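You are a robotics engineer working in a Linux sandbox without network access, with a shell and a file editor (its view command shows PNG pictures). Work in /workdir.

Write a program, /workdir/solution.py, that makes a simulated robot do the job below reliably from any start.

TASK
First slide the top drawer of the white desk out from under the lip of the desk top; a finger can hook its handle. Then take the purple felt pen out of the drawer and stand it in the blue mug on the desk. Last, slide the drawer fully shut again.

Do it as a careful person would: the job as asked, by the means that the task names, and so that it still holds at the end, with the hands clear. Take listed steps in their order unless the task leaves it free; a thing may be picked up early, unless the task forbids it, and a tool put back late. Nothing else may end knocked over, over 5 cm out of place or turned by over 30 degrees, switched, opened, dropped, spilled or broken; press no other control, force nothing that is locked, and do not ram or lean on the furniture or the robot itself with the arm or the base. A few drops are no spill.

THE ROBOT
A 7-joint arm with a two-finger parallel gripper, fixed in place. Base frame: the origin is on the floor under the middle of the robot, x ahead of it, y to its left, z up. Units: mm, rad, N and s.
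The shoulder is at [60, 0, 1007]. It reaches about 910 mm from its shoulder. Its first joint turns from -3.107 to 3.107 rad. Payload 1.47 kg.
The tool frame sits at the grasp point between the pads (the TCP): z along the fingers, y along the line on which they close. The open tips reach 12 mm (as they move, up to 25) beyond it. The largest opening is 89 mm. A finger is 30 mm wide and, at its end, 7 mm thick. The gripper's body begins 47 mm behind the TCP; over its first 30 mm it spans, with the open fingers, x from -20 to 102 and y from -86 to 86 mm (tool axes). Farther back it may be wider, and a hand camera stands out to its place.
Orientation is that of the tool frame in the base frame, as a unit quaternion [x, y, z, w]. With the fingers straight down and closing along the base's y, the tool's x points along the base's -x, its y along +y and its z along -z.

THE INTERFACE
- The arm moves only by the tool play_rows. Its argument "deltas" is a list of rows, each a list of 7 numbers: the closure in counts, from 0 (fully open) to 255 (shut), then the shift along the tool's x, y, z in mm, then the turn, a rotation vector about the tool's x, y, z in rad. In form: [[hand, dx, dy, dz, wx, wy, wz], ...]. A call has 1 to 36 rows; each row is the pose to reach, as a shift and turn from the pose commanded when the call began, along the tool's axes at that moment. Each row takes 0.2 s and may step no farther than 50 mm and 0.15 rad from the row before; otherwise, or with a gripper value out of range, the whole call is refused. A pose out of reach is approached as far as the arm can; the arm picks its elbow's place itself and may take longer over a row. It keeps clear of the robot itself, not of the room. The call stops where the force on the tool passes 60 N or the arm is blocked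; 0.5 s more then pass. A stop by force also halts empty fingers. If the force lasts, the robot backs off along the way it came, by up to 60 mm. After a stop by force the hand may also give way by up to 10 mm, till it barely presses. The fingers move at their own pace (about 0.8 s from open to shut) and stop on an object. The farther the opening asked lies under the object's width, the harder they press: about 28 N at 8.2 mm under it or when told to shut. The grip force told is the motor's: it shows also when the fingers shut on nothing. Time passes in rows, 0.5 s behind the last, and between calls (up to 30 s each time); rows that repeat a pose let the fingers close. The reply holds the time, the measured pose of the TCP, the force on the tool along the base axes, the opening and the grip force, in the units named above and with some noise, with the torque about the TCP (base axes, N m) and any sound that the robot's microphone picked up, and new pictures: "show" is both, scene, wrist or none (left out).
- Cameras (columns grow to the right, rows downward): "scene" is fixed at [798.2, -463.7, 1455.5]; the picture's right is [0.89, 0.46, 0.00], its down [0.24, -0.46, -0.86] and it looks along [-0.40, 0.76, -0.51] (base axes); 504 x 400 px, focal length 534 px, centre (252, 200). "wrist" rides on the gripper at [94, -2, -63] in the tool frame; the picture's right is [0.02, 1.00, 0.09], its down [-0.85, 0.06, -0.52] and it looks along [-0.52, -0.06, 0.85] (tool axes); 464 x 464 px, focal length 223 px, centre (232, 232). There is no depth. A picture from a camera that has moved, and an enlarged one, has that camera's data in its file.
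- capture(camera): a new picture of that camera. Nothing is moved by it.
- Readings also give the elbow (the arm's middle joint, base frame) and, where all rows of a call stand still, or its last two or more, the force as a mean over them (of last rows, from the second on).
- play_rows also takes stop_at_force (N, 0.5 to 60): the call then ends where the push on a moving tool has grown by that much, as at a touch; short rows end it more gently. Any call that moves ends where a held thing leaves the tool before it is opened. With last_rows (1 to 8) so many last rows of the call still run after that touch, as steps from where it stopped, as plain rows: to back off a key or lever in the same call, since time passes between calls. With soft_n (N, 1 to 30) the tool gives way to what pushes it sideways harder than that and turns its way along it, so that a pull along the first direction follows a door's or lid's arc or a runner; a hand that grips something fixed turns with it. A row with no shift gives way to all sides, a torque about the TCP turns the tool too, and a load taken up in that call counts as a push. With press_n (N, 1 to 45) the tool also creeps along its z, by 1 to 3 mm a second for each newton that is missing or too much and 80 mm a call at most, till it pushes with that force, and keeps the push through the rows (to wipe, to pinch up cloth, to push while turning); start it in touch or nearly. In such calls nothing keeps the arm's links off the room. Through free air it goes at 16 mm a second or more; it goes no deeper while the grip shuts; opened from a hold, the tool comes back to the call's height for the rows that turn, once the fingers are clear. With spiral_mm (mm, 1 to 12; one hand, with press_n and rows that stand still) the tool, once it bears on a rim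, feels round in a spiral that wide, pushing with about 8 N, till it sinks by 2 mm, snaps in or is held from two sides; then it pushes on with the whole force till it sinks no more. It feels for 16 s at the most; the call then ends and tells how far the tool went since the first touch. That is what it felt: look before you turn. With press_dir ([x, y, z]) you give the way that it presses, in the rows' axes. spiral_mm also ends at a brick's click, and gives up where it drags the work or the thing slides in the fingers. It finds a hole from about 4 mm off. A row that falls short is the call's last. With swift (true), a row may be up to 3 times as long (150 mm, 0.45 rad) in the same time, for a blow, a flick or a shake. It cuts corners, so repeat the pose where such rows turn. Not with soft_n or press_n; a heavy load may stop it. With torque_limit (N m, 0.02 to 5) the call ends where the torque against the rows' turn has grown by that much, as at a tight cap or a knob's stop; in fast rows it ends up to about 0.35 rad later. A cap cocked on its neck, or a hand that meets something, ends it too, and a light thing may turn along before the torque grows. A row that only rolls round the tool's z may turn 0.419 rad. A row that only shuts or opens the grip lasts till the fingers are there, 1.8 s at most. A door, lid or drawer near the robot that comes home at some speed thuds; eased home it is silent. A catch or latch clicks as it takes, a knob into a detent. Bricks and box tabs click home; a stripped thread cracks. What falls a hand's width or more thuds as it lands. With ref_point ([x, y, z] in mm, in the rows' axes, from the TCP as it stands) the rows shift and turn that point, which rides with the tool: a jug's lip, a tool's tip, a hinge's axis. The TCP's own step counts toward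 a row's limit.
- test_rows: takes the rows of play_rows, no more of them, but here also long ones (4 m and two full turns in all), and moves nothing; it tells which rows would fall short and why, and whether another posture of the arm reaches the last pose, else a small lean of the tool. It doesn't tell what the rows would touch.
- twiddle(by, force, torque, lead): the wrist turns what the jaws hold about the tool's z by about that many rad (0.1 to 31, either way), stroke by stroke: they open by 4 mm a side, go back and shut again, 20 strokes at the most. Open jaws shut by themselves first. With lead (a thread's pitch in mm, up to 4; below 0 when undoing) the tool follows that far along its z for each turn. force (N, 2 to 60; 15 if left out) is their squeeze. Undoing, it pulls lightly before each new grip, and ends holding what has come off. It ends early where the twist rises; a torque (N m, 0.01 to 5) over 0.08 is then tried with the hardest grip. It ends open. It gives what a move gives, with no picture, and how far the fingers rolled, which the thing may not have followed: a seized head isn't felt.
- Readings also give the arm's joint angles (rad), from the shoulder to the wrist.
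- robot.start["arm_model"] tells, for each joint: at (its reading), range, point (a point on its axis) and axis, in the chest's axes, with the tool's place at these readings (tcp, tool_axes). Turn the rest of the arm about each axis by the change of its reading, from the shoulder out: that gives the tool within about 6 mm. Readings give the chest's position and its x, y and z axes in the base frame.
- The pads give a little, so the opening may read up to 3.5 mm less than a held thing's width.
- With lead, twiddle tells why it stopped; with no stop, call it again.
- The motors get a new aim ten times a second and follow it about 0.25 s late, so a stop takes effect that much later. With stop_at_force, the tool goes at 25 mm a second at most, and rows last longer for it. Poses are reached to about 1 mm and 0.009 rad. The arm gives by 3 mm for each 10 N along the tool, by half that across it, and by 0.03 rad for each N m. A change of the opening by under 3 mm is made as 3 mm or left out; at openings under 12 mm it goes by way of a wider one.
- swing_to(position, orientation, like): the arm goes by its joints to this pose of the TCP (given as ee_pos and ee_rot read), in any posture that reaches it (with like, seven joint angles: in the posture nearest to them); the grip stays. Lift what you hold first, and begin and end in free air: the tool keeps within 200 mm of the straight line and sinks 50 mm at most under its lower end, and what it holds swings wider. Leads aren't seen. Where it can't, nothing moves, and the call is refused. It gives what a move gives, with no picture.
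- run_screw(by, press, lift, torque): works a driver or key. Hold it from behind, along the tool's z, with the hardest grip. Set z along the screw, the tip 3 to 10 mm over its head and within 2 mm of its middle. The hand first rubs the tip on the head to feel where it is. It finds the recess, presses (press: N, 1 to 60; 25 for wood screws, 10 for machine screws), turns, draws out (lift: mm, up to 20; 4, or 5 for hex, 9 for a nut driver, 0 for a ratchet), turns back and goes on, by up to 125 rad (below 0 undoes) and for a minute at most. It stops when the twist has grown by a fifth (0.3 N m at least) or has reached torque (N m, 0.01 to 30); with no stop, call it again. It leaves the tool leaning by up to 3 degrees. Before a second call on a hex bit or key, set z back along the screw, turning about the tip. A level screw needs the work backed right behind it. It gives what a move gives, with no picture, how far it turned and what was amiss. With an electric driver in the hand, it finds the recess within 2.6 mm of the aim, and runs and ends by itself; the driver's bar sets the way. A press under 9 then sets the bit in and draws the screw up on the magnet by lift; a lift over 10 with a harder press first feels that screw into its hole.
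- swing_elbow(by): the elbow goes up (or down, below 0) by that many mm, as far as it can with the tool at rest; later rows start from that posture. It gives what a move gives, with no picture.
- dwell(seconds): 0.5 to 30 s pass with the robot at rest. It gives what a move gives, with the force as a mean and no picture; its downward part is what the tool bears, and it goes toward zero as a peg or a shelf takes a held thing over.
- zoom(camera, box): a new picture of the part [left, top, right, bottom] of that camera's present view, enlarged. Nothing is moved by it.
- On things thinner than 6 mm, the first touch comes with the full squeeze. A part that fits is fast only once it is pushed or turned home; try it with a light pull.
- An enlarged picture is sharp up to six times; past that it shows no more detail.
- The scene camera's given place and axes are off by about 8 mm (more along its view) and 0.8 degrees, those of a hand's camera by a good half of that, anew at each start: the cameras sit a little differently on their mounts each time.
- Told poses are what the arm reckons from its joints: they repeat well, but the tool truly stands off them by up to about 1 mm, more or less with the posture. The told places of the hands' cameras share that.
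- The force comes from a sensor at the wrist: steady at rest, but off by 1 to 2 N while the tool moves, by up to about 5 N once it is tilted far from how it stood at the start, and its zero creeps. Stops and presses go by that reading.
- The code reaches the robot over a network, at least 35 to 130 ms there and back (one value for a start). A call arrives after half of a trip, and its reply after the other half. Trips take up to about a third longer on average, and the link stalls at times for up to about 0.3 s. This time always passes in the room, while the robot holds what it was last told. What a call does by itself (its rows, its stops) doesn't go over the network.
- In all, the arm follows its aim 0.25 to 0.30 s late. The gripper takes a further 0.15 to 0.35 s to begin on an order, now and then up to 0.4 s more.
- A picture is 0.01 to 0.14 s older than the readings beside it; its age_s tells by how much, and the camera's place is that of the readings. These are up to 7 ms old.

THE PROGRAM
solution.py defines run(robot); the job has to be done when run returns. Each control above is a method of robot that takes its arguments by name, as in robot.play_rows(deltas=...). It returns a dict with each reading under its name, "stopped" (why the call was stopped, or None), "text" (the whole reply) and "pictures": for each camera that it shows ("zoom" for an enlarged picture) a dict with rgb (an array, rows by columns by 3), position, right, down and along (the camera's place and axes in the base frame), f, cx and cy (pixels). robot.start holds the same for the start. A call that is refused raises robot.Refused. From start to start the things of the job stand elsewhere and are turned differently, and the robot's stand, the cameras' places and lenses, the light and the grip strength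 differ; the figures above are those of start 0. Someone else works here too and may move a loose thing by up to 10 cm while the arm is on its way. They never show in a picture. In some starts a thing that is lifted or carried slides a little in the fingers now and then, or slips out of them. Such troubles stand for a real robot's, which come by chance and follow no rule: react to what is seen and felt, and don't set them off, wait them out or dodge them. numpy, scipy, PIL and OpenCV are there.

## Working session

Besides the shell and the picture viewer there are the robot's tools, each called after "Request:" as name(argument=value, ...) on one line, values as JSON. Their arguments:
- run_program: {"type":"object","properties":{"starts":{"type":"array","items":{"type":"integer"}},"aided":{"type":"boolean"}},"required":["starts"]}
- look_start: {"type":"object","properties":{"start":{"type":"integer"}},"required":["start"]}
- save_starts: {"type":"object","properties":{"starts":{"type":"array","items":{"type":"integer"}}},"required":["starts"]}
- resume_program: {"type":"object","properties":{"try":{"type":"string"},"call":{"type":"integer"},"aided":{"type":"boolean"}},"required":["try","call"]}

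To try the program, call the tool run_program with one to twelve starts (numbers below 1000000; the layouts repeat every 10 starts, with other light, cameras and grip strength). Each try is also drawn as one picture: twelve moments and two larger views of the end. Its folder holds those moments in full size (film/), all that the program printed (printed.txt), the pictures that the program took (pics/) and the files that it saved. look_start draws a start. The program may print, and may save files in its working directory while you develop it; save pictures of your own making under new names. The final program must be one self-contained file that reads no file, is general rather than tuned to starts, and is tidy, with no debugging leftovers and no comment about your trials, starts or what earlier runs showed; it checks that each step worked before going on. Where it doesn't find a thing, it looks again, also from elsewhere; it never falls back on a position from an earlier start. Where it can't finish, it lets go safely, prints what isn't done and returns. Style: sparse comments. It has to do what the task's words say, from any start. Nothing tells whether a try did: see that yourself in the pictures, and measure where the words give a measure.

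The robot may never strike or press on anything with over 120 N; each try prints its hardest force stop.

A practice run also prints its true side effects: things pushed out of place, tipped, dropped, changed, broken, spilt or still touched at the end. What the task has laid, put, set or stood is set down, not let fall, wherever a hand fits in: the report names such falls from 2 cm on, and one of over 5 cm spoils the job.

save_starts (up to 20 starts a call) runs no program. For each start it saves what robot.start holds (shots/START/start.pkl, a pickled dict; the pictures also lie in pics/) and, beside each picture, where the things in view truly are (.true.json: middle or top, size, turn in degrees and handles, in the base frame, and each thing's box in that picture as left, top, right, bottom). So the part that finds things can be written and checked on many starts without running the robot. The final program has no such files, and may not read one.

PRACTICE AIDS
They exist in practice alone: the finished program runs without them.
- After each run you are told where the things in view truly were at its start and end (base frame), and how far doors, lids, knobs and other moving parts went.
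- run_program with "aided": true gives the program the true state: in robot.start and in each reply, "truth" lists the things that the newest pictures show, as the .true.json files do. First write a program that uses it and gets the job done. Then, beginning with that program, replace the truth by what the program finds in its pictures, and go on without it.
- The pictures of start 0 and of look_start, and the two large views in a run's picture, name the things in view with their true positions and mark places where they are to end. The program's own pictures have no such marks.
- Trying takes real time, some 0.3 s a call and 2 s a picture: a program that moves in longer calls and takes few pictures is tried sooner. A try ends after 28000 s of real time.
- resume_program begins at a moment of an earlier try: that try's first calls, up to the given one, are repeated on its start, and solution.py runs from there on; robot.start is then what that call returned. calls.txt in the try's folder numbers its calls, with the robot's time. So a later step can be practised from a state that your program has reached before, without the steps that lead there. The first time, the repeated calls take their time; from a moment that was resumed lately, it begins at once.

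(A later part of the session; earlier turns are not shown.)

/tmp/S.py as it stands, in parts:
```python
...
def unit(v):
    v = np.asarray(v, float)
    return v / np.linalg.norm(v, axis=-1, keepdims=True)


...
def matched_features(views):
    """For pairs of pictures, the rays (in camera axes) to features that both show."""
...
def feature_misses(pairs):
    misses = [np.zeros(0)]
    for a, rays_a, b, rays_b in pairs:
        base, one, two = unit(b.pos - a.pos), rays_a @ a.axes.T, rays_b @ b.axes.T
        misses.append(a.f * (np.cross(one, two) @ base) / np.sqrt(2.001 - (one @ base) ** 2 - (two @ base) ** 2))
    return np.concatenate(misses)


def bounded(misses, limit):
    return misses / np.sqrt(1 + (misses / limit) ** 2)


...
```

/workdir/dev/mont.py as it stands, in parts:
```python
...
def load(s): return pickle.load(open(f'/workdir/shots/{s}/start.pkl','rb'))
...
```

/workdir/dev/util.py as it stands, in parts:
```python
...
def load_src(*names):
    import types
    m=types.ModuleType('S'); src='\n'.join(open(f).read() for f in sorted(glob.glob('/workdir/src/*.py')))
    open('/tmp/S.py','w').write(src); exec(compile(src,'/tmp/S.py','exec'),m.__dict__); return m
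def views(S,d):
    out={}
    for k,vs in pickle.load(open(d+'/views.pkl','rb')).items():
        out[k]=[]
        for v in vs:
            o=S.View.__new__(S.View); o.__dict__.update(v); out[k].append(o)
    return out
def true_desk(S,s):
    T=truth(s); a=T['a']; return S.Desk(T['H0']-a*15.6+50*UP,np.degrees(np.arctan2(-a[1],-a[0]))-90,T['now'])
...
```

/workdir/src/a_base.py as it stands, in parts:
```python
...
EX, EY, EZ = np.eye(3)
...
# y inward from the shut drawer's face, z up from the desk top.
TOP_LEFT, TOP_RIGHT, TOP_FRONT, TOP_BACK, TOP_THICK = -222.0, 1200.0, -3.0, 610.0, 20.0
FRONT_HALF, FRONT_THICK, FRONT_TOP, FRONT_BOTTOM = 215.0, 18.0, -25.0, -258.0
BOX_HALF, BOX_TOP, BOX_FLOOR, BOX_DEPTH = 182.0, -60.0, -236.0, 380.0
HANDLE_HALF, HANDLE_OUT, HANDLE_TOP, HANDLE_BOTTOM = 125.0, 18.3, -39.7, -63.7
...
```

```bash
cd /workdir && cat src/c_view.py src/d_desk.py
```

```text
# ---------------------------------------------------------------- pictures

class View:
    """A picture with its camera. `mount` is the shared correction of the wrist camera's told pose."""

    def __init__(self, picture, hand=None, mount=None):
        self.rgb = np.ascontiguousarray(picture["rgb"], np.uint8)
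        self.f, self.centre = float(picture["f"]), np.array([picture["cx"], picture["cy"]]) - 0.5
        self.told_pos = np.array(picture["position"], float)
        self.told_axes = np.column_stack([picture["right"], picture["down"], picture["along"]])
        self.mount = np.zeros(6) if mount is None else mount
        self.shade = np.log(self.rgb.astype(np.float32).mean(2) + 12)
        self.free = np.ones(self.shade.shape, np.uint8)
        if hand is not None:
            self.mask_hand(hand)

    @property
    def pos(self):
        return self.told_pos + self.told_axes @ self.mount[:3]

    @property
    def axes(self):
        return self.told_axes @ cv2.Rodrigues(self.mount[3:])[0]

    def project(self, points):
        p = (points - self.pos) @ self.axes
        depth = p[..., 2:]
        return np.where(depth > 1, self.centre + self.f * p[..., :2] / np.maximum(depth, 1), -1e4)

    def rays(self, pixels):
        p = (np.asarray(pixels, float) - self.centre) / self.f
        return unit(np.concatenate([p, np.ones_like(p[..., :1])], -1)) @ self.axes.T

    def on_level(self, pixels, z):
        rays = self.rays(pixels)
        return self.pos + rays * (z - self.pos[2]) / np.minimum(rays[..., 2:], -1e-3)

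    def mask_hand(self, hand, margin=7):
        inner, tip = hand.gap / 2, tip_reach(hand.gap)
        parts = [((-15, 15), (inner, inner + 15), (tip - 45, tip)),
                 ((-15, 17), (inner, inner + 22), (tip - 60, tip - 38)),
                 ((-15, 17), (inner * 0.7, inner + 48), (-70, -48)),
                 ((-24, 24), (0, 52), (-70, -47))]
        for part, side in itertools.product(parts, (-1, 1)):
            corners = np.array(list(itertools.product(*[(a - margin, b + margin) for a, b in part])))
            pixels = self.project(hand.pos + corners * [1, side, 1] @ hand.rot.T)
            pixels = np.clip(pixels[pixels[:, 0] > -1e4], -9000, 9000).astype(np.int32)
            cv2.fillConvexPoly(self.free, cv2.convexHull(pixels), 0)

    def shows(self, pixels):
        return sample(self.free, pixels, cv2.BORDER_CONSTANT) > 0


def sample(image, pixels, border=cv2.BORDER_REPLICATE):
    """The image's values at an array of pixel places."""
    flat = np.clip(pixels.reshape(-1, 2), -1e4, 1e4).astype(np.float32)
    padded = np.resize(flat, (-(-len(flat) // 512), 512, 2))
    values = cv2.remap(image, padded, None, cv2.INTER_LINEAR, borderMode=border)
    return values.reshape(-1, *image.shape[2:])[:len(flat)].reshape(pixels.shape[:-1] + image.shape[2:])


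class Eyes:
    def __init__(self, robot, hand):
        self.robot, self.hand = robot, hand
        self.mount = np.zeros(6)
        self.first = self.wrist()
        self.offset = (self.first.told_pos - hand.pos) @ hand.rot

    def wrist(self):
        return View(self.robot.capture(camera="wrist")["pictures"]["wrist"], self.hand, self.mount)

    def scene(self):
        return View(self.robot.capture(camera="scene")["pictures"]["scene"])

    def settled(self):
        self.hand.rest(1)
        return self.wrist()

    def enlarged(self, view, centre, radius):
        """The wrist camera's present view, enlarged to a ball round this point."""
        size = np.array(view.shade.shape[::-1])
        half = np.clip(view.f * radius / ((centre - view.pos) @ view.axes[:, 2]), 40, size.min() / 2)
        middle = np.clip(view.project(centre), half, size - half)
        box = np.r_[middle - half, middle + half].astype(int).tolist()
        return View(self.robot.zoom(camera="wrist", box=box)["pictures"]["zoom"], self.hand, self.mount)

    def look(self, target, eye):
        """Picture the target from near the given place; None where the arm can't get there."""
        hand, arm = self.hand, self.hand.arm
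        homeward = unit((arm.shoulder - eye) * [1, 1, 0])
        shifts = [np.zeros(3), 50 * EZ, 140 * homeward, 220 * homeward]
        shifts += [70 * heading(angle) for angle in range(0, 360, 60)]
        pos, rot, cost = [], [], []
        for shift, roll in itertools.product(shifts, range(0, 360, 30)):
            axes = frame(target - eye - shift, heading(roll + 1)) @ turn(EY, 22)
            pos.append(eye + shift - axes @ self.offset)
            rot.append(axes)
            cost.append(np.linalg.norm(shift) / 35 + 4 * (1 + axes[2, 2]))
        q, room = arm.solve(np.array(pos), np.array(rot))
        cost = np.array(cost) + 0.5 * abs(q - hand.q).max(1)
        cost[(room < 0.2) | (hand.room.clearance(q, hand.gap) < 35)] = np.inf
        if not np.isfinite(cost.min()):
            return None
        hand.travel(q[np.argmin(cost)])
        return self.settled()

    def look_round(self):
        """Four pictures from high above the hand's place, the wrist turning in between."""
        hand, arm = self.hand, self.hand.arm
        out = (hand.aim - arm.shoulder) * [1, 1, 0]
        hand.line(arm.shoulder + out * min(1, 450 / np.linalg.norm(out)) + 225 * EZ, step=35)
        views = []
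        for angle in np.array([2.35, 0.8, -0.8, -2.35]) * (1 if hand.q[6] > 0 else -1):
            hand.swing(np.r_[hand.q[:6], angle])
            views.append(self.settled())
        return views
# ---------------------------------------------------------------- finding the desk

USUAL_DESK_HEIGHT = 760.0

# Straight edges of the desk: from, to, the side that is brighter (None: either), rides on the drawer.
DESK_EDGES = [
    ((TOP_LEFT, 10, 0), (TOP_LEFT, TOP_BACK - 10, 0), EX, False),
    ((TOP_LEFT + 10, TOP_FRONT, 0), (900, TOP_FRONT, 0), EY, False),
    ((-200, TOP_FRONT, -TOP_THICK), (200, TOP_FRONT, -TOP_THICK), EZ, False),
    ((240, TOP_FRONT, -TOP_THICK), (720, TOP_FRONT, -TOP_THICK), EZ, False),
    ((TOP_LEFT + 10, TOP_BACK, 0), (260, TOP_BACK, 0), -EY, False),
    ((-FRONT_HALF, 0, -280), (-FRONT_HALF, 0, -690), None, False),
    ((FRONT_HALF, 0, -280), (FRONT_HALF, 0, -690), None, False),
    ((-FRONT_HALF, 0, -35), (-FRONT_HALF, 0, FRONT_BOTTOM + 10), None, True),
    ((FRONT_HALF, 0, -35), (FRONT_HALF, 0, FRONT_BOTTOM + 10), None, True),
    ((-180, FRONT_THICK, FRONT_TOP), (180, FRONT_THICK, FRONT_TOP), -EY, True),
    ((-200, 0, FRONT_TOP), (200, 0, FRONT_TOP), None, True),
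    ((-200, 0, FRONT_BOTTOM), (200, 0, FRONT_BOTTOM), None, True),
    ((-120, -HANDLE_OUT, HANDLE_BOTTOM), (120, -HANDLE_OUT, HANDLE_BOTTOM), None, True),
    ((-120, -HANDLE_OUT, HANDLE_TOP), (120, -HANDLE_OUT, HANDLE_TOP), EY, True),
]


def desk_corners(views, count=5, cell=6.0, cells=480):
    """Desk poses at which the pictures, laid flat at desk height, show a bright corner."""
    middle = (cells - 1) / 2
    x, y = (np.mgrid[:cells, :cells][::-1] - middle) * cell
    level = np.dstack([x, y, np.full_like(x, USUAL_DESK_HEIGHT)])
    slope, seen = np.zeros((cells, cells, 2), np.float32), np.full((cells, cells, 1), 0.7, np.float32)
    for view in views:
        pixels = view.project(level)
        flat = cv2.GaussianBlur(sample(view.shade, pixels), (0, 0), 1.0)
        step = np.dstack(np.gradient(flat)[::-1])
        valid = cv2.erode(view.shows(pixels).astype(np.uint8), np.ones((5, 5)))[..., None]
        slope += valid * step / (np.linalg.norm(step, axis=2, keepdims=True) + 0.05)
        seen += valid
    slope = cv2.GaussianBlur(slope / seen, (0, 0), 1.0)

    def run_mean(image, first, last, axis):
        mean = ndimage.uniform_filter1d(image, int((last - first) / cell), axis, mode="constant")
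        return np.roll(mean, -int((first + last) / 2 / cell), axis)

    in_reach = (np.hypot(x - TOP_LEFT, y) < 1000) & (y > -100)
    found = []
    for yaw in np.arange(-180, 180, 1.5):
        axes = turn(EZ, yaw)[:2, :2]
        turned = cv2.warpAffine(slope, np.c_[axes, middle - axes @ [middle, middle]], (cells, cells),
                                flags=cv2.INTER_LINEAR | cv2.WARP_INVERSE_MAP)
        rightward, inward = cv2.split(cv2.transform(turned, axes.T))
        side = run_mean(rightward, 0, 600, 0) + 0.5 * run_mean(rightward, 0, 150, 0)
        front = run_mean(inward, 0, 900, 1) + 0.5 * run_mean(inward, 0, 150, 1)
        score = in_reach * np.maximum(side, 0) * np.maximum(front, 0)
        for _ in range(2):
            best = np.unravel_index(np.argmax(score), score.shape)
            origin = turn(EZ, yaw) @ (level[best] - [TOP_LEFT, TOP_FRONT, 0])
            found.append((score[best], Desk(origin, yaw)))
            cv2.circle(score, (int(best[1]), int(best[0])), 4, 0, -1)
    desks = []
    for _, desk in sorted(found, key=lambda item: -item[0]):
        if all(np.linalg.norm(desk.origin - other.origin) > 30 or abs(desk.yaw - other.yaw) > 8 for other in desks):
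            desks.append(desk)
        if len(desks) == count:
            break
    return desks


def hidden(points, eye, low, high):
    """Whether a box stands between these points and the eye."""
    way = eye - points + 1e-9
    near, far = (np.array(low) + 0.7 - points) / way, (np.array(high) - 0.7 - points) / way
    return np.maximum(np.minimum(near, far).max(-1), 0) < np.minimum(np.maximum(near, far).min(-1), 1)


class DeskEdges:
    """The desk's edges, cut into short pieces that are looked for in pictures."""

    def __init__(self):
        pieces = []
        for start, end, bright, rides in DESK_EDGES:
            count = int(round(np.linalg.norm(np.subtract(end, start)) / 60))
            for points in np.linspace(start, end, count * 16).reshape(count, 16, 3):
                pieces.append((points, np.zeros(3) if bright is None else bright, rides))
        self.points, self.bright, self.rides = (np.array(column) for column in zip(*pieces))

    def placed(self, desk):
        return self.points - desk.opening * self.rides[:, None, None] * EY

    def profiles(self, desk, view, reach):
        """For the pieces in view: their numbers, pixel places across each, and the edge strength there."""
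        local, eye, face = self.placed(desk), desk.local(view.pos), -desk.opening
        world = desk.world(local)
        pixels = view.project(world)
        shown = view.shows(pixels).all(1) & ~hidden(world[:, 8], view.pos, (-145, -135, 685), (165, 225, 742))
        for box in (((TOP_LEFT, TOP_FRONT, -TOP_THICK), (TOP_RIGHT, TOP_BACK, 0)),
                    ((-FRONT_HALF, 0, -750), (FRONT_HALF, TOP_BACK, FRONT_BOTTOM)),
                    ((-FRONT_HALF, face, FRONT_BOTTOM), (FRONT_HALF, face + FRONT_THICK, FRONT_TOP))):
            shown &= ~hidden(local[:, ::5], eye, *box).any(1)
        facing = unit(eye - local[:, 8])[:, 1] < -0.2
        shown &= facing | (local[:, 8, 2] > -1) | (self.bright[:, 1] < 0)
        shown &= np.linalg.norm(pixels[:, -1] - pixels[:, 0], axis=1) > 5
        index = np.flatnonzero(shown)
        offsets = np.arange(-reach - 0.5, reach + 0.6, 0.25)
        if not len(index):
            return index, np.zeros((0, len(offsets) - 4, 2)), np.zeros((0, len(offsets) - 4))
        pixels = pixels[index]
        across = unit(pixels[:, -1] - pixels[:, 0])[:, ::-1] * [1, -1]
        sign = np.sign(((view.project(desk.world(local[index, 8] + self.bright[index])) - pixels[:, 8])
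                        * across).sum(1)) * self.bright[index].any(1)
        places = pixels[:, None] + offsets[:, None, None] * across[:, None, None]
        colour = sample(view.rgb.astype(np.float32), places).mean(2)
        step = (colour[:, 4:] - colour[:, :-4]) / (colour.mean(1, keepdims=True) + 12)
        strength = np.where(sign[:, None] == 0, np.sqrt((step ** 2).mean(2)), sign[:, None] * step.mean(2))
        return index, places.mean(2)[:, 2:-2], strength

    def measure(self, desk, view, reach):
        """The pieces found, the rays to them in the camera's axes, and how many were in view."""
        index, places, strength = self.profiles(desk, view, reach)
        peaks = np.zeros_like(strength)
        inner = strength[:, 1:-1]
        peaks[:, 1:-1] = inner * (inner >= strength[:, :-2]) * (inner >= strength[:, 2:]) * (inner > 0.02)
        best = (peaks * np.exp(-np.linspace(-1, 1, peaks.shape[1]) ** 2)).argmax(1)
        rows = np.flatnonzero(peaks.max(1, initial=0) > 0)
        return index[rows], view.rays(places[rows, best[rows]]) @ view.axes, len(index)

    def opening(self, desk, views, low, high):
        """The opening, within these bounds, at which the drawer's edges show best."""
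        def evidence(opening):
            total = 0.0
            for view in views:
                index, _, strength = self.profiles(Desk(desk.origin, desk.yaw, opening), view, 0.5)
                strength = np.maximum(strength[self.rides[index]].max(1, initial=0), 0)
                total += (strength / (strength + 0.06) - 0.15).sum()
            return total

        rough = max(np.arange(low, high + 1, 2.0), key=evidence)
        return max(np.clip(rough + np.arange(-1.5, 2, 0.5), low, high), key=evidence)


def matched_features(views):
    """For pairs of pictures, the rays (in camera axes) to features that both show."""
    sift, matcher = cv2.SIFT_create(1200, contrastThreshold=0.02), cv2.BFMatcher()
    contrast = cv2.createCLAHE(2.0, (4, 4))
    features, pairs = [], []
    for view in views:
        grey = contrast.apply(cv2.cvtColor(view.rgb, cv2.COLOR_RGB2GRAY))
        keys, marks = sift.detectAndCompute(grey, view.free)
        if len(keys) > 10:
            features.append((view, view.rays(np.array([key.pt for key in keys]) - 0.25) @ view.axes, marks))
    for (a, rays_a, marks_a), (b, rays_b, marks_b) in itertools.combinations(features, 2):
        good = [m for m, n in matcher.knnMatch(marks_a, marks_b, k=2) if m.distance < 0.75 * n.distance]
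        if good and np.linalg.norm(a.pos - b.pos) > 50:
            pairs.append((a, rays_a[[m.queryIdx for m in good]], b, rays_b[[m.trainIdx for m in good]]))
    return pairs


def feature_misses(pairs):
    misses = [np.zeros(0)]
    for a, rays_a, b, rays_b in pairs:
        base, one, two = unit(b.pos - a.pos), rays_a @ a.axes.T, rays_b @ b.axes.T
        misses.append(a.f * (np.cross(one, two) @ base) / np.sqrt(2.001 - (one @ base) ** 2 - (two @ base) ** 2))
    return np.concatenate(misses)


def bounded(misses, limit):
    return misses / np.sqrt(1 + (misses / limit) ** 2)


def fit_desk(desk, views, mount, reaches, pairs=(), drawer=False):
    """Fit the desk's pose and, in place, the wrist camera's mount. Also gives the share of edges that fit."""
    edges = DeskEdges()
    usual = np.array([3, 3, 3, 0.006, 0.006, 0.006])
    for reach in reaches:
        found = [(view, *edges.measure(desk, view, reach)) for view in views]
        kept = abs(feature_misses(pairs)) < 1.5 * reach

        def edge_misses(trial):
            world, misses = trial.world(edges.placed(trial)[:, [0, -1]]), []
            for view, index, rays, _ in found:
                normal = unit(np.cross(*(world[index] - view.pos).transpose(1, 0, 2)))
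                misses.append(view.f * (normal * (rays @ view.axes.T)).sum(1)[drawer | ~edges.rides[index]])
            return np.concatenate(misses)

        def residuals(x):
            mount[:] = x[5:] * usual
            misses = np.r_[edge_misses(Desk(x[:3], x[3], x[4])), 0.6 * feature_misses(pairs)[kept]]
            return np.r_[bounded(misses, reach / 3) / 0.5, x[5:], (x[:5] - first[:5]) / 20]

        first = np.r_[desk.origin, desk.yaw, desk.opening, mount / usual]
        x = least_squares(residuals, first, method="lm", max_nfev=150).x
        desk, mount[:] = Desk(x[:3], x[3], x[4]), x[5:] * usual
    in_view = sum((drawer | ~edges.rides[edges.profiles(desk, view, 0.5)[0]]).sum() for view in views)
    return desk, (abs(edge_misses(desk)) < 0.7).sum() / (in_view + 15)


def rough_desk(views, scene, mount):
    """The best desk pose in pictures taken without knowing where it stands."""
    fits = []
    for desk in desk_corners([*views, scene]):
        mount[:] = 0
        fits.append((*fit_desk(desk, views, mount, (7, 4, 2)), mount.copy()))
    desk, share, mount[:] = max(fits, key=lambda fit: fit[1])
    return desk, share


def exact_desk(desk, views, near, mount):
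    pairs = matched_features(views)
    desk, _ = fit_desk(desk, views, mount, (5, 3), pairs)
    desk.opening = DeskEdges().opening(desk, near, 0, 200)
    return fit_desk(desk, views, mount, (2, 1.5), pairs, drawer=True)
```

```bash
cd /workdir && cat dev/e2.py dev/util.py dev/t_desk.py dev/t_dims.py dev/sheet.py
```

```text
import pickle
def desk_from_truth(tr):
    d=[t for t in tr if t['name']=='top desk drawer'][0]; H=np.array(d['handles'][0]); a=unit(unit((H-d['centre'])*[1,1,0])*2+unit(d['axis']))
    return Desk(H-a*(d['now']+15.6)+50*EZ,np.degrees(np.arctan2(-a[1],-a[0]))-90,d['now'])
def free_travel(desk):
    xs=np.linspace(-FRONT_HALF,FRONT_HALF,30)
    for o in np.arange(60,365,5):
        if stand_distance(desk.world([(x,-o-HANDLE_OUT*(abs(x)<140),-50) for x in xs])).min()<20: break
    return o-5
def hook_pose(desk,end,tilt,slant,flip):
    e=-end*desk.right; t,s=np.radians([tilt,slant])
    h=e*np.cos(s)+desk.inward*np.sin(s); n=e*np.sin(s)-desk.inward*np.cos(s)
    z=h*np.sin(t)-EZ*np.cos(t); u=h*np.cos(t)+EZ*np.sin(t)
    return frame(z,flip*u), 12.4*z+15*u-44.4*n
def plan(room):
    desk=room.desk; best=None
    opts=list(itertools.product((-1,1),(45,35,55),(45,52),(1,-1)))
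    P=[hook_pose(desk,*o) for o in opts]; R=np.array([p[0] for p in P]); off=np.array([p[1] for p in P])
    for goal in np.arange(free_travel(desk),150,-15):
        op=np.linspace(desk.opening,goal,7)
        path=[desk.world([(o[0]*118,-v-7,-64) for o in opts])-off for v in op]
        side=np.array([o[0]*desk.right*22 for o in opts])
        path=[path[0]+side-40*desk.inward+30*EZ]+path+[path[-1]+side,path[-1]+side-10*desk.inward+60*EZ]
        q0,q1,rm,cl=room.trace(path,R,MAX_GAP,[op[0],*op,op[-1],op[-1]])
        ok=(rm>0.15)&(cl>3)
        if ok.any():
            sc=np.minimum(rm,0.5)-np.array([abs(o[1]-45)*.01+abs(o[2]-45)*.02+(o[3]<0)*.1 for o in opts])
            i=np.argmax(np.where(ok,sc,-9)); print('free',free_travel(desk),'goal',goal,opts[i],rm[i].round(2),cl[i].round(),q0[i].round(1),q1[i].round(1),ok.sum())
            return opts[i],R[i],off[i],q0[i],goal

def saved_truth():
    import os,glob,json
    n=int(os.getcwd().split('start')[-1])%10
    return sum([json.load(open(f))['things'] for f in sorted(glob.glob(f'/workdir/shots/{n}/pics/*.true.json'))],[])
def run(robot):
    import sys
    out=sys.stdout; sys.stdout=open('log.txt','w'); V={}
    try: run2(robot,V)
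    finally: sys.stdout.flush(); sys.stdout=out; pickle.dump({k:[v.__dict__ for v in vs if v] for k,vs in V.items()},open('views.pkl','wb'))
def run2(robot,V):
    arm=Arm(robot.start); room=Room(arm); hand=Hand(robot,room); eyes=Eyes(robot,hand)
    V['survey']=[eyes.first]+eyes.look_round(); V['scene']=[eyes.scene()]
    tr=saved_truth(); desk=room.desk=desk_from_truth(tr)
    V['near']=[eyes.look(desk.world(t),desk.world(e)) for t,e in (((0,30,0),(0,-60,380)),((-50,-20,-60),(-140,-240,230)),((50,-20,-60),(150,-240,230)))]
    o,R,off,q0,goal=plan(room); e=-o[0]*desk.right
    def rep(t): print(t,desk.local(hand.pos+hand.rot@R.T@off).round(1),((hand.force-f0)@desk.axes).round(1),np.degrees(Rotation.from_matrix(hand.rot@R.T).as_rotvec()@desk.axes).round(1))
    hand.travel(q0); f0=hand.force
    hand.line(desk.world((o[0]*140,-desk.opening-22,-64))-off); hand.rest(); f0=hand.force; rep('pre')
    st=hand.line(desk.world((o[0]*140,-desk.opening-1,-64))-off,step=1.5,touch=3); rep(f'face {st}')
    hand.shift(-desk.inward*2)
    st=hand.shift(e*34,step=1.5,touch=7); rep(f'seat {st}')
    hand.shift(e*4,step=2); rep('press')
    for k in range(20):
        left=goal+desk.local(hand.pos+off)[1]+5
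        if left<3: break
        d=min((8,8,12,20,40)[k] if k<5 else 60,left)
        f=hand.force-f0; push=-f@e; pull=f@desk.inward
        st=hand.shift(-desk.inward*d+e*np.clip((7+0.8*pull-push)*.45+(k<2)*2,-2,6),step=5 if k<4 else 10); rep(f'pull {st}')
    hand.line(hand.pos,step=5)
    hand.shift(-e*22,step=5); desk.opening=goal
    hand.shift(-desk.inward*10+60*EZ); hand.shift(80*EZ)
    V['drawer']=[]
    for X in (90,-90):
        v=eyes.look(desk.world((0,-goal+190,-230)),desk.world((X,-goal*.65,150))); V['drawer']+=[v,eyes.enlarged(v,desk.world((0,-goal+190,-230)),220)]
    m=np.array([t for t in tr if t['name']=='mug'][0]['centre']); V['mug']=[]
    for d in (0,150):
        V['mug'].append(eyes.look(m,m+290*EZ+d*unit((arm.shoulder-m)*[1,1,0])))
import sys; sys.path.insert(0,'/workdir/dev')
from xlib import *
import json,glob
def pic(f):
    c=json.load(open(f[:-4]+'.json')); c={k:(np.array(v) if isinstance(v,list) else v) for k,v in c.items()}; c['rgb']=cv2.imread(f)[:,:,::-1].copy(); return c
def ray(c,u,v): return c['along']+c['right']*(u-c['cx'])/c['f']+c['down']*(v-c['cy'])/c['f']
def hit(c,u,v,P,n):
    d=ray(c,u,v); return c['position']+d*((P-c['position'])@n)/(d@n)
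def ortho(c,O,e1,e2,r1,r2,k):
    U,V=np.meshgrid(np.arange(r1[0],r1[1],1/k),np.arange(r2[0],r2[1],1/k))
    P=O+U[...,None]*e1+V[...,None]*e2
    uv=(proj(c,P)-0.5).astype(np.float32); uv[(P-c['position'])@c['along']<1]=-9
    return cv2.remap(c['rgb'],uv[...,0],uv[...,1],cv2.INTER_CUBIC)
def truth(s):
    out={}
    for k in (s%10,s%10+10):
      for f in glob.glob(f'/workdir/shots/{k}/pics/*.true.json'):
        for t in json.load(open(f))['things']: out.setdefault(t['name'],t)
    d=out['top desk drawer']; H=np.array(d['handles'][0]); a=unit(unit((H-d['centre'])*[1,1,0])*2+unit(d['axis']))
    return dict(H=H,a=a,s=np.cross(UP,a),now=d['now'],H0=H-a*d['now'],mug=out['mug'],top=out['mug']['foot_top_z'][0])
def start(s): return pickle.load(open(f'/workdir/shots/{s}/start.pkl','rb'))
def grid(im,r1,r2,k,st=50):
    im=np.ascontiguousarray(im)
    for u in range(int(np.ceil(r1[0]/st))*st,r1[1],st):
        X=int((u-r1[0])*k); cv2.line(im,(X,0),(X,8),(255,255,0)); cv2.putText(im,str(u),(X-10,20),0,0.35,(255,255,0))
        for v in range(int(np.ceil(r2[0]/st))*st,r2[1],st): cv2.circle(im,(X,int((v-r2[0])*k)),1,(255,0,0),-1)
    for v in range(int(np.ceil(r2[0]/st))*st,r2[1],st):
        Y=int((v-r2[0])*k); cv2.line(im,(0,Y),(8,Y),(255,255,0)); cv2.putText(im,str(v),(10,Y+4),0,0.35,(255,255,0))
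    return im
def show(im,f='/workdir/dev/v.png'): cv2.imwrite(f,im[:,:,::-1] if im.ndim==3 else im)
def tile(ims,cols):
    h=max(i.shape[0] for i in ims); w=max(i.shape[1] for i in ims); o=[]
    for i in ims:
        if i.ndim==2: i=np.dstack([i]*3)
        c=np.zeros((h,w,3),np.uint8); c[:i.shape[0],:i.shape[1]]=i; o.append(c)
    while len(o)%cols: o.append(np.zeros_like(o[0]))
    return np.vstack([np.hstack(o[i:i+cols]) for i in range(0,len(o),cols)])
def load_src(*names):
    import types
    m=types.ModuleType('S'); src='\n'.join(open(f).read() for f in sorted(glob.glob('/workdir/src/*.py')))
    open('/tmp/S.py','w').write(src); exec(compile(src,'/tmp/S.py','exec'),m.__dict__); return m
def views(S,d):
    out={}
    for k,vs in pickle.load(open(d+'/views.pkl','rb')).items():
        out[k]=[]
        for v in vs:
            o=S.View.__new__(S.View); o.__dict__.update(v); out[k].append(o)
    return out
def true_desk(S,s):
    T=truth(s); a=T['a']; return S.Desk(T['H0']-a*15.6+50*UP,np.degrees(np.arctan2(-a[1],-a[0]))-90,T['now'])
def rect(S,v,O,e1,e2,r1,r2,k):
    U,V=np.meshgrid(np.arange(r1[0],r1[1],1/k),np.arange(r2[0],r2[1],1/k)); return S.sample(v.rgb,v.project(O+U[...,None]*e1+V[...,None]*e2))
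from util import *
S=load_src()
def err(d,T): return np.r_[T.local(d.origin),(d.yaw-T.yaw+180)%360-180,d.opening-T.opening].round(1).tolist()
for r in sorted(sum([glob.glob('/workdir/runs/'+a) for a in sys.argv[1:]],[])):
    s=int(r.split('start')[-1]); V=views(S,r); T=true_desk(S,s); m=V['survey'][0].mount; m[:]=0; t=time.time()
    fits=[]
    for d in S.desk_corners(V['survey']+V['scene']):
        m[:]=0; d2,sh=S.fit_desk(d,V['survey'],m,(7,4,2)); fits.append((d2,sh,m.copy(),round(np.linalg.norm(d2.origin-T.origin))))
    d,sh,m[:],_=max(fits,key=lambda f:f[1]); t1=time.time()
    d2,sh2=S.exact_desk(d,V['survey']+V['near'],V['near'],m)
    print(s,[(f[3],float(f[1].round(2))) for f in fits],'|',err(d2,T),sh2.round(2),m[:3].round(1),round(t1-t,1),round(time.time()-t1,1),flush=True)
    pickle.dump((d2.origin,d2.yaw,d2.opening,m),open(r+'/fit.pkl','wb'))
from util import *
from scipy.optimize import least_squares
S=load_src()
data=[]
for r in sorted(sum([glob.glob('/workdir/runs/'+a) for a in sys.argv[1:]],[])):
    s=int(r.split('start')[-1]); V=views(S,r); T=true_desk(S,s); m=V['survey'][0].mount; m[:]=pickle.load(open(r+'/fit.pkl','rb'))[3]
    vs=V['survey']+V['near']; data.append((T,vs,m,S.matched_features(vs)))
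E=S.DeskEdges(); base=E.points.copy()
eid=np.concatenate([[i]*int(round(np.linalg.norm(np.subtract(e[1],e[0]))/60)) for i,e in enumerate(S.DESK_EDGES)]); ne=len(S.DESK_EDGES)
off=np.zeros((ne,3))
def miss(T,found,off):
    w=T.world((base+off[eid][:,None]-T.opening*E.rides[:,None,None]*S.EY)[:,[0,-1]]); o=[]
    for v,i,rays,_ in found:
        n=S.unit(np.cross(*(w[i]-v.pos).transpose(1,0,2))); o.append(v.f*(n*(rays@v.axes.T)).sum(1))
    return np.concatenate(o)
for reach in (5,4,3,2,2,1.5,1.5,1.5):
    E.points=base+off[eid][:,None]
    F=[[(v,*E.measure(T,v,reach)) for v in vs] for T,vs,m,p in data]
    off=least_squares(lambda x:np.r_[np.concatenate([S.bounded(miss(d[0],f,x.reshape(-1,3)),reach/3) for d,f in zip(data,F)])/.5,x/2],off.ravel()).x.reshape(-1,3)
    for (T,vs,m,p),f in zip(data,F):
        kept=abs(S.feature_misses(p))<1.5*reach; us=np.array([3,3,3,.006,.006,.006])
        def res(x): m[:]=x*us; return np.r_[S.bounded(np.r_[miss(T,f,off),.6*S.feature_misses(p)[kept]],reach/3)/.5,x]
        m[:]=least_squares(res,m/us).x*us
M=np.concatenate([miss(d[0],f,off) for d,f in zip(data,F)]); I=np.concatenate([eid[x[1]] for f in F for x in f])
N=np.concatenate([eid[E.profiles(T,v,.5)[0]] for T,vs,m,p in data for v in vs])
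for i,e in enumerate(S.DESK_EDGES): print(i,(np.array(e[0])+off[i]).round(1),off[i].round(1),(N==i).sum(),(I==i).sum(),'med',np.median(abs(M[I==i])).round(2))
for T,vs,m,p in data: f=abs(S.feature_misses(p)); print(m[:3].round(1),(f<2).sum(),np.median(f[f<2]).round(2),end='; ')
import sys,glob,cv2,numpy as np,os
# sheet.py out cols size files...
out,cols,size=sys.argv[1],int(sys.argv[2]),int(sys.argv[3]); ims=[]
for f in sys.argv[4:]:
    im=cv2.imread(f); k=size/max(im.shape[:2]); im=cv2.resize(im,None,fx=k,fy=k,interpolation=cv2.INTER_AREA if k<1 else cv2.INTER_CUBIC)
    c=np.zeros((size,size,3),np.uint8); c[:im.shape[0],:im.shape[1]]=im[:size,:size]
    parts=f.split('/'); tag=(parts[1][-9:]+' ' if len(parts)>2 else '')+os.path.basename(f)[:-4]
    cv2.putText(c,tag,(3,14),0,0.45,(0,255,255),1); ims.append(c)
while len(ims)%cols: ims.append(np.zeros_like(ims[0]))
cv2.imwrite(out,np.vstack([np.hstack(ims[i:i+cols]) for i in range(0,len(ims),cols)]))
```

```bash
cd /workdir && python - <<'E'
import re
s=open('src/a_base.py').read()
s=s.replace("-222.0, 1200.0, -3.0, 610.0, 20.0","-227.0, 1200.0, -3.0, 615.0, 20.5")
s=s.replace("215.0, 18.0, -25.0, -258.0","224.5, 18.0, -27.5, -260.0")
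s=s.replace("182.0, -60.0, -236.0, 380.0","188.0, -60.0, -236.0, 450.0")
open('src/a_base.py','w').write(s)
s=open('src/d_desk.py').read()
s=s.replace("((-120, -HANDLE_OUT, HANDLE_BOTTOM), (120, -HANDLE_OUT, HANDLE_BOTTOM), None, True)","((-120, -HANDLE_OUT, -62.9), (120, -HANDLE_OUT, -62.9), None, True)")
s=s.replace("((-120, -HANDLE_OUT, HANDLE_TOP), (120, -HANDLE_OUT, HANDLE_TOP), EY, True)","((-120, -HANDLE_OUT, -43.5), (120, -HANDLE_OUT, -43.5), EY, True)")
open('src/d_desk.py','w').write(s)
E
cd dev && python - <<'E'
from util import *
for s in range(20):
    for f in sorted(glob.glob(f'/workdir/shots/{s}/pics/*.true.json')):
        for t in json.load(open(f))['things']:
            if t['name']=='top desk drawer': print(s,{k:v for k,v in t.items() if k not in('box',)})
E
time python t_desk.py '011_*'
```

```text
0 {'name': 'top desk drawer', 'centre': [620.0, 552.0, 586.0], 'handles': [[488.0, 409.0, 706.0]], 'moves': 'slides', 'axis': [-0.68, -0.73, 0.0], 'now': 0.0, 'shut_open': [0.0, 374.0]}
0 {'name': 'top desk drawer', 'centre': [620.0, 552.0, 586.0], 'handles': [[488.0, 409.0, 706.0]], 'moves': 'slides', 'axis': [-0.68, -0.73, 0.0], 'now': 0.0, 'shut_open': [0.0, 374.0]}
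1 {'name': 'top desk drawer', 'centre': [612.0, 515.0, 596.0], 'handles': [[490.0, 363.0, 717.0]], 'moves': 'slides', 'axis': [-0.63, -0.78, 0.0], 'now': 45.9, 'shut_open': [0.0, 374.0]}
1 {'name': 'top desk drawer', 'centre': [612.0, 515.0, 596.0], 'handles': [[490.0, 363.0, 717.0]], 'moves': 'slides', 'axis': [-0.63, -0.78, 0.0], 'now': 45.9, 'shut_open': [0.0, 374.0]}
2 {'name': 'top desk drawer', 'centre': [695.0, 257.0, 586.0], 'handles': [[548.0, 128.0, 706.0]], 'moves': 'slides', 'axis': [-0.75, -0.66, 0.0], 'now': 0.0, 'shut_open': [0.0, 374.0]}
2 {'name': 'top desk drawer', 'centre': [695.0, 257.0, 586.0], 'handles': [[548.0, 128.0, 706.0]], 'moves': 'slides', 'axis': [-0.75, -0.66, 0.0], 'now': 0.0, 'shut_open': [0.0, 374.0]}
3 {'name': 'top desk drawer', 'centre': [249.0, 613.0, 581.0], 'handles': [[251.0, 418.0, 701.0]], 'moves': 'slides', 'axis': [0.01, -1.0, 0.0], 'now': 70.4, 'shut_open': [0.0, 374.0]}
3 {'name': 'top desk drawer', 'centre': [249.0, 613.0, 581.0], 'handles': [[251.0, 418.0, 701.0]], 'moves': 'slides', 'axis': [0.01, -1.0, 0.0], 'now': 70.4, 'shut_open': [0.0, 374.0]}
4 {'name': 'top desk drawer', 'centre': [707.0, 66.0, 594.0], 'handles': [[514.0, 42.0, 715.0]], 'moves': 'slides', 'axis': [-0.99, -0.12, 0.0], 'now': 30.2, 'shut_open': [0.0, 374.0]}
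4 {'name': 'top desk drawer', 'centre': [707.0, 66.0, 594.0], 'handles': [[514.0, 42.0, 715.0]], 'moves': 'slides', 'axis': [-0.99, -0.12, 0.0], 'now': 30.2, 'shut_open': [0.0, 374.0]}
5 {'name': 'top desk drawer', 'centre': [507.0, 236.0, 583.0], 'handles': [[491.0, 41.0, 704.0]], 'moves': 'slides', 'axis': [-0.08, -1.0, 0.0], 'now': 36.4, 'shut_open': [0.0, 374.0]}
5 {'name': 'top desk drawer', 'centre': [507.0, 236.0, 583.0], 'handles': [[491.0, 41.0, 704.0]], 'moves': 'slides', 'axis': [-0.08, -1.0, 0.0], 'now': 36.4, 'shut_open': [0.0, 374.0]}
6 {'name': 'top desk drawer', 'centre': [601.0, -231.0, 580.0], 'handles': [[406.0, -227.0, 701.0]], 'moves': 'slides', 'axis': [-1.0, 0.02, 0.0], 'now': 50.8, 'shut_open': [0.0, 374.0]}
6 {'name': 'top desk drawer', 'centre': [601.0, -231.0, 580.0], 'handles': [[406.0, -227.0, 701.0]], 'moves': 'slides', 'axis': [-1.0, 0.02, 0.0], 'now': 50.8, 'shut_open': [0.0, 374.0]}
7 {'name': 'top desk drawer', 'centre': [465.0, 476.0, 599.0], 'handles': [[484.0, 282.0, 719.0]], 'moves': 'slides', 'axis': [0.09, -1.0, 0.0], 'now': 0.0, 'shut_open': [0.0, 374.0]}
7 {'name': 'top desk drawer', 'centre': [465.0, 476.0, 599.0], 'handles': [[484.0, 282.0, 719.0]], 'moves': 'slides', 'axis': [0.09, -1.0, 0.0], 'now': 0.0, 'shut_open': [0.0, 374.0]}
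8 {'name': 'top desk drawer', 'centre': [534.0, -105.0, 586.0], 'handles': [[395.0, -241.0, 707.0]], 'moves': 'slides', 'axis': [-0.72, -0.7, 0.0], 'now': 0.0, 'shut_open': [0.0, 374.0]}
8 {'name': 'top desk drawer', 'centre': [534.0, -105.0, 586.0], 'handles': [[395.0, -241.0, 707.0]], 'moves': 'slides', 'axis': [-0.72, -0.7, 0.0], 'now': 0.0, 'shut_open': [0.0, 374.0]}
9 {'name': 'top desk drawer', 'centre': [695.0, -278.0, 591.0], 'handles': [[500.0, -266.0, 711.0]], 'moves': 'slides', 'axis': [-1.0, 0.06, 0.0], 'now': 0.0, 'shut_open': [0.0, 374.0]}
9 {'name': 'top desk drawer', 'centre': [695.0, -278.0, 591.0], 'handles': [[500.0, -266.0, 711.0]], 'moves': 'slides', 'axis': [-1.0, 0.06, 0.0], 'now': 0.0, 'shut_open': [0.0, 374.0]}
10 {'name': 'top desk drawer', 'centre': [620.0, 552.0, 586.0], 'handles': [[488.0, 409.0, 706.0]], 'moves': 'slides', 'axis': [-0.68, -0.73, 0.0], 'now': 0.0, 'shut_open': [0.0, 374.0]}
10 {'name': 'top desk drawer', 'centre': [620.0, 552.0, 586.0], 'handles': [[488.0, 409.0, 706.0]], 'moves': 'slides', 'axis': [-0.68, -0.73, 0.0], 'now': 0.0, 'shut_open': [0.0, 374.0]}
11 {'name': 'top desk drawer', 'centre': [612.0, 515.0, 596.0], 'handles': [[490.0, 363.0, 717.0]], 'moves': 'slides', 'axis': [-0.63, -0.78, 0.0], 'now': 45.9, 'shut_open': [0.0, 374.0]}
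11 {'name': 'top desk drawer', 'centre': [612.0, 515.0, 596.0], 'handles': [[490.0, 363.0, 717.0]], 'moves': 'slides', 'axis': [-0.63, -0.78, 0.0], 'now': 45.9, 'shut_open': [0.0, 374.0]}
12 {'name': 'top desk drawer', 'centre': [695.0, 257.0, 586.0], 'handles': [[548.0, 128.0, 706.0]], 'moves': 'slides', 'axis': [-0.75, -0.66, 0.0], 'now': 0.0, 'shut_open': [0.0, 374.0]}
12 {'name': 'top desk drawer', 'centre': [695.0, 257.0, 586.0], 'handles': [[548.0, 128.0, 706.0]], 'moves': 'slides', 'axis': [-0.75, -0.66, 0.0], 'now': 0.0, 'shut_open': [0.0, 374.0]}
13 {'name': 'top desk drawer', 'centre': [249.0, 613.0, 581.0], 'handles': [[251.0, 418.0, 701.0]], 'moves': 'slides', 'axis': [0.01, -1.0, 0.0], 'now': 70.4, 'shut_open': [0.0, 374.0]}
13 {'name': 'top desk drawer', 'centre': [249.0, 613.0, 581.0], 'handles': [[251.0, 418.0, 701.0]], 'moves': 'slides', 'axis': [0.01, -1.0, 0.0], 'now': 70.4, 'shut_open': [0.0, 374.0]}
15 {'name': 'top desk drawer', 'centre': [507.0, 236.0, 583.0], 'handles': [[491.0, 41.0, 704.0]], 'moves': 'slides', 'axis': [-0.08, -1.0, 0.0], 'now': 36.4, 'shut_open': [0.0, 374.0]}
15 {'name': 'top desk drawer', 'centre': [507.0, 236.0, 583.0], 'handles': [[491.0, 41.0, 704.0]], 'moves': 'slides', 'axis': [-0.08, -1.0, 0.0], 'now': 36.4, 'shut_open': [0.0, 374.0]}
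17 {'name': 'top desk drawer', 'centre': [465.0, 476.0, 599.0], 'handles': [[484.0, 282.0, 719.0]], 'moves': 'slides', 'axis': [0.09, -1.0, 0.0], 'now': 0.0, 'shut_open': [0.0, 374.0]}
17 {'name': 'top desk drawer', 'centre': [465.0, 476.0, 599.0], 'handles': [[484.0, 282.0, 719.0]], 'moves': 'slides', 'axis': [0.09, -1.0, 0.0], 'now': 0.0, 'shut_open': [0.0, 374.0]}
18 {'name': 'top desk drawer', 'centre': [534.0, -105.0, 586.0], 'handles': [[395.0, -241.0, 707.0]], 'moves': 'slides', 'axis': [-0.72, -0.7, 0.0], 'now': 0.0, 'shut_open': [0.0, 374.0]}
18 {'name': 'top desk drawer', 'centre': [534.0, -105.0, 586.0], 'handles': [[395.0, -241.0, 707.0]], 'moves': 'slides', 'axis': [-0.72, -0.7, 0.0], 'now': 0.0, 'shut_open': [0.0, 374.0]}
19 {'name': 'top desk drawer', 'centre': [695.0, -278.0, 591.0], 'handles': [[500.0, -266.0, 711.0]], 'moves': 'slides', 'axis': [-1.0, 0.06, 0.0], 'now': 0.0, 'shut_open': [0.0, 374.0]}
19 {'name': 'top desk drawer', 'centre': [695.0, -278.0, 591.0], 'handles': [[500.0, -266.0, 711.0]], 'moves': 'slides', 'axis': [-1.0, 0.06, 0.0], 'now': 0.0, 'shut_open': [0.0, 374.0]}
0 [(5, 0.81), (565, 0.29), (742, 0.19), (477, 0.5), (513, 0.25)] | [-2.6, 0.2, 5.7, -0.1, -0.0] 0.82 [ 5.6  3.9 -4.5] 2.9 2.6
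1 [(6, 0.86), (10, 0.38), (162, 0.63), (225, 0.29), (701, 0.25)] | [1.1, -3.4, 1.8, 0.2, -0.1] 0.9 [-1.9 -3.5 -3.4] 3.0 2.1
2 [(4, 0.84), (28, 0.37), (448, 0.47), (169, 0.3), (31, 0.2)] | [-1.4, 1.2, -2.2, -0.0, -0.3] 0.89 [ 2.5 -0.6  5.4] 2.8 1.8
3 [(2, 0.8), (80, 0.45), (144, 0.45), (574, 0.24), (557, 0.19)] | [-0.5, 0.3, -1.1, -0.0, 0.4] 0.8 [-0.6 -1.4  1.3] 2.3 1.7
4 [(4, 0.76), (491, 0.27), (666, 0.12), (663, 0.2), (62, 0.22)] | [-1.0, -0.6, -0.7, 0.1, 0.2] 0.78 [-3.9 -0.9  1.3] 3.0 2.0
5 [(447, 0.62), (2, 0.87), (395, 0.48), (46, 0.58), (469, 0.18)] | [1.0, 0.1, -1.1, 0.2, 2.2] 0.81 [ 1.8 -0.   1. ] 2.6 2.8
6 [(8, 0.68), (402, 0.23), (364, 0.22), (575, 0.55), (559, 0.34)] | [-0.1, 0.8, -0.8, 0.0, 0.5] 0.87 [ 1.   1.6 -8.2] 2.8 1.9
7 [(6, 0.69), (474, 0.44), (29, 0.2), (5, 0.69), (24, 0.21)] | [-1.0, -0.3, -0.7, -0.2, 0.1] 0.87 [5.9 0.1 7.3] 2.7 3.2
8 [(2, 0.84), (446, 0.53), (24, 0.62), (385, 0.44), (34, 0.16)] | [1.3, 0.6, -1.1, 0.1, 0.4] 0.93 [ 3.7 -0.9 -1.1] 2.7 1.5
9 [(5, 0.89), (414, 0.42), (703, 0.31), (435, 0.26), (389, 0.22)] | [1.0, 0.2, 0.3, 0.1, 0.0] 0.88 [2.1 2.5 6.7] 3.2 1.6
real	0m49.756s
user	0m51.179s
sys	0m2.104s
```

```bash
cd /workdir && ls runs runs/011_start0 && cat runs/011_start0/printed.txt | head -50; cat runs/011_start0/log.txt
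```

```text
runs:
002_start7
003_start7
004_start3
005_start3
006_start3
007_start3
008_start3
009_start7
010_start3
010_start4
010_start7
011_start0
011_start1
011_start2
011_start3
011_start4
011_start5
011_start6
011_start7
011_start8
011_start9

runs/011_start0:
calls.txt
film
film.png
fit.pkl
log.txt
pics
printed.txt
solution.py
views.pkl
free 330 goal 330 (1, 45, 45, -1) 0.42 11.0 [ 0.3  0.7 -0.   2.   1.4  0.8  0.7] [ 0.   0.2 -0.3  2.7  1.1  0.9  0.3] 6
pre [139.7 -22.2 -63.8] [0. 0. 0.] [ 0.  -0.1 -0.1]
face False [140.2  -2.5 -64.2] [ 0.5 -2.  -1.2] [ 0.1 -0.  -0.1]
seat True [115.4  -3.3 -64. ] [ 1.6 -0.4  0. ] [ 0.  -0.1 -0.3]
press [115.4  -3.2 -64. ] [ 5.6  2.8 -2.2] [ 0.  -0.3 -0.6]
pull False [115.2  -3.5 -64.1] [ 11.8  20.4 -10. ] [-0.2 -0.1 -0.4]
pull False [115.2 -11.3 -64. ] [ 18.   23.4 -12.6] [-0.2 -0.1 -1. ]
pull False [115.3 -23.5 -64.2] [ 20.4  23.  -13.2] [-0.3 -0.2 -1.4]
pull False [115.6 -43.6 -64.2] [ 23.1  23.5 -13.8] [-0.4 -0.2 -1.8]
pull False [115.9 -83.  -64.4] [ 25.6  23.  -14.6] [-0.3 -0.2 -2.2]
pull False [ 116.1 -142.6  -64.5] [ 27.3  23.8 -17.7] [-0.6 -0.2 -2.2]
pull False [ 116.2 -200.5  -64.9] [ 28.9  22.9 -17.8] [-0.5 -0.2 -2. ]
pull False [ 116.8 -259.3  -65. ] [ 27.1  23.2 -17.3] [-0.4 -0.2 -1.7]
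pull False [ 116.8 -319.2  -65.2] [ 26.8  23.6 -15.5] [-0.4 -0.4 -1.4]
pull False [ 116.9 -335.3  -65.2] [ 26.2  22.9 -13.8] [-0.3 -0.5 -1.3]
```

```bash
cd /workdir/dev && time python t_dims.py '011_*'; cat > t_lens.py <<'E'
from util import *
from scipy.optimize import least_squares
S=load_src()
for r in sorted(sum([glob.glob('/workdir/runs/'+a) for a in sys.argv[1:]],[])):
    s=int(r.split('start')[-1]); V=views(S,r); T=true_desk(S,s); m=V['survey'][0].mount; m[:]=pickle.load(open(r+'/fit.pkl','rb'))[3]
    vs=V['survey']+V['near']+[v for v in V.get('drawer',[])[::2]]+V.get('mug',[]); p=S.matched_features(vs)
    us=np.array([3,3,3,.006,.006,.006])
    def warp(r,k):
        u=r[:,:2]/r[:,2:]; u=u*(1+k[0]+k[1]*(u**2).sum(1,keepdims=True))+k[2:4]; return S.unit(np.c_[u,np.ones(len(u))])
    out=[]
    for use in (0,1):
        x=np.r_[m/us,0,0,0,0]
        def fm(x):
            m[:]=x[:6]*us; k=x[6:]*.01*use
            return S.feature_misses([(a,warp(ra,k),b,warp(rb,k)) for a,ra,b,rb in p])
        for lim in (3,1.5,1):
            kept=abs(fm(x))<lim*1.5
            x=least_squares(lambda x:np.r_[S.bounded(fm(x)[kept],lim/2)/.4,x*.5],x).x
        f=abs(fm(x)); out.append(f"{m[:3].round(1)} {np.degrees(m[3:]).round(2)} {x[6:].round(2) if use else ''} n={(f<1.5).sum()} med={np.median(f[f<1.5]):.2f}")
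    print(s,round(vs[0].f),*out,sep=' | ')
E
python t_lens.py '011_*'
```

```text
0 [-2.272e+02  1.000e+01 -1.000e-01] [-0.2  0.  -0.1] 376 367 med 0.21
1 [-217.    -2.7   -0.5] [ 0.   0.3 -0.5] 765 728 med 0.23
2 [-200.    -3.6  -20.2] [ 0.  -0.6  0.3] 286 276 med 0.18
3 [240.   -2.8 -21.3] [ 0.   0.2 -0.8] 141 139 med 0.15
4 [-2.17e+02  6.16e+02  3.00e-01] [-0.   1.   0.3] 195 193 med 0.14
5 [-226.     0.8 -280. ] [-1.5  0.8  0. ] 161 156 med 0.16
6 [ 225.    -0.3 -280. ] [ 0.5 -0.3 -0. ] 136 128 med 0.22
7 [-226.     0.7  -35. ] [-1.5  0.7  0. ] 150 145 med 0.21
8 [224.4  -0.7 -35. ] [-0.1 -0.7 -0. ] 159 149 med 0.23
9 [-180.    15.6  -28.2] [-0.  -2.4 -0.7] 213 206 med 0.15
10 [-200.    -0.5  -27.9] [-0.  -0.5 -0.4] 288 280 med 0.21
11 [-200.    -0.9 -261.7] [-0.  -0.9 -1.7] 292 241 med 0.24
12 [-120.   -18.1  -63. ] [ 0.   0.2 -0.1] 168 160 med 0.14
13 [-120.   -17.7  -44. ] [ 0.   0.6 -0.5] 167 166 med 0.2
[11.7 -1.5  1. ] 535 0.36; [-2.4 -1.9 -5.5] 587 0.32; [ 2.1 -0.4  2.6] 833 0.17; [-0.9 -1.  -0.2] 432 0.24; [-3.9 -0.3  0.1] 900 0.14; [1.9 0.3 0.7] 232 0.32; [ 0.9  0.7 -8. ] 520 0.28; [5.  0.6 6.3] 284 0.45; [ 4.1 -0.5 -3.9] 508 0.28; [2.7 1.6 6.6] 503 0.28; 0 | 223 | [ 6.5  4.8 -6.7] [ 0.13 -0.55  0.37]  n=621 med=0.27 | [ 6.8  4.3 -5.3] [-0.08 -0.52  0.38] [ 0.08  0.33 -0.11 -0.36] n=619 med=0.26
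1 | 217 | [-1.5 -4.1 -0.5] [-0.19  0.57 -0.18]  n=697 med=0.27 | [-1.3 -4.8  0.7] [-0.03  0.51 -0.14] [ 0.31 -0.29  0.08  0.41] n=698 med=0.25
2 | 223 | [ 2.5 -1.9  5.8] [0.39 0.73 0.25]  n=914 med=0.16 | [ 2.6 -1.7  5.6] [0.45 0.71 0.23] [-0.05 -0.03  0.04  0.11] n=914 med=0.15
3 | 226 | [-1.4 -1.2 -0.8] [-0.21 -0.43  0.03]  n=512 med=0.21 | [-1.3 -1.  -1.7] [-0.23 -0.38  0.03] [-0.15  0.02 -0.09 -0.06] n=512 med=0.21
4 | 219 | [-4.6 -0.9  0.4] [-0.65 -0.47 -0.09]  n=943 med=0.13 | [-4.   1.1 -6.4] [-0.53 -0.5  -0.05] [-0.62 -0.37 -0.05 -0.01] n=946 med=0.13
5 | 230 | [2.5 1.6 0.1] [ 0.84 -0.22 -0.47]  n=215 med=0.26 | [ 2.2  2.4 -4.9] [ 0.97 -0.3  -0.45] [-0.47 -0.18  0.19  0.25] n=216 med=0.27
6 | 200 | [ 1.2  3.6 -8.8] [-0.43  0.11  0.09]  n=578 med=0.22 | [ 1.1  3.3 -7.9] [-0.47  0.08  0.08] [ 0.11  0.06  0.09 -0.05] n=575 med=0.22
7 | 232 | [ 6.5  1.9 14.5] [ 0.33 -0.05  0.15]  n=343 med=0.36 | [ 5.3  2.4 15.1] [0.37 0.15 0.06] [ 0.28  0.47 -0.21  0.12] n=342 med=0.34
8 | 232 | [ 4.6 -2.5 -2.1] [ 0.02 -0.44 -0.25]  n=475 med=0.23 | [ 3.5 -2.1 -9. ] [ 0.14 -0.46 -0.23] [-0.67 -0.33  0.13  0.16] n=479 med=0.22
9 | 220 | [3.2 2.6 6.8] [ 0.1   0.17 -0.17]  n=566 med=0.24 | [3.3 2.8 5.1] [ 0.16  0.27 -0.13] [-0.17 -0.13 -0.23  0.11] n=567 med=0.24
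real	0m33.:00s
user	0m45.227s
sys	0m0.791s
```

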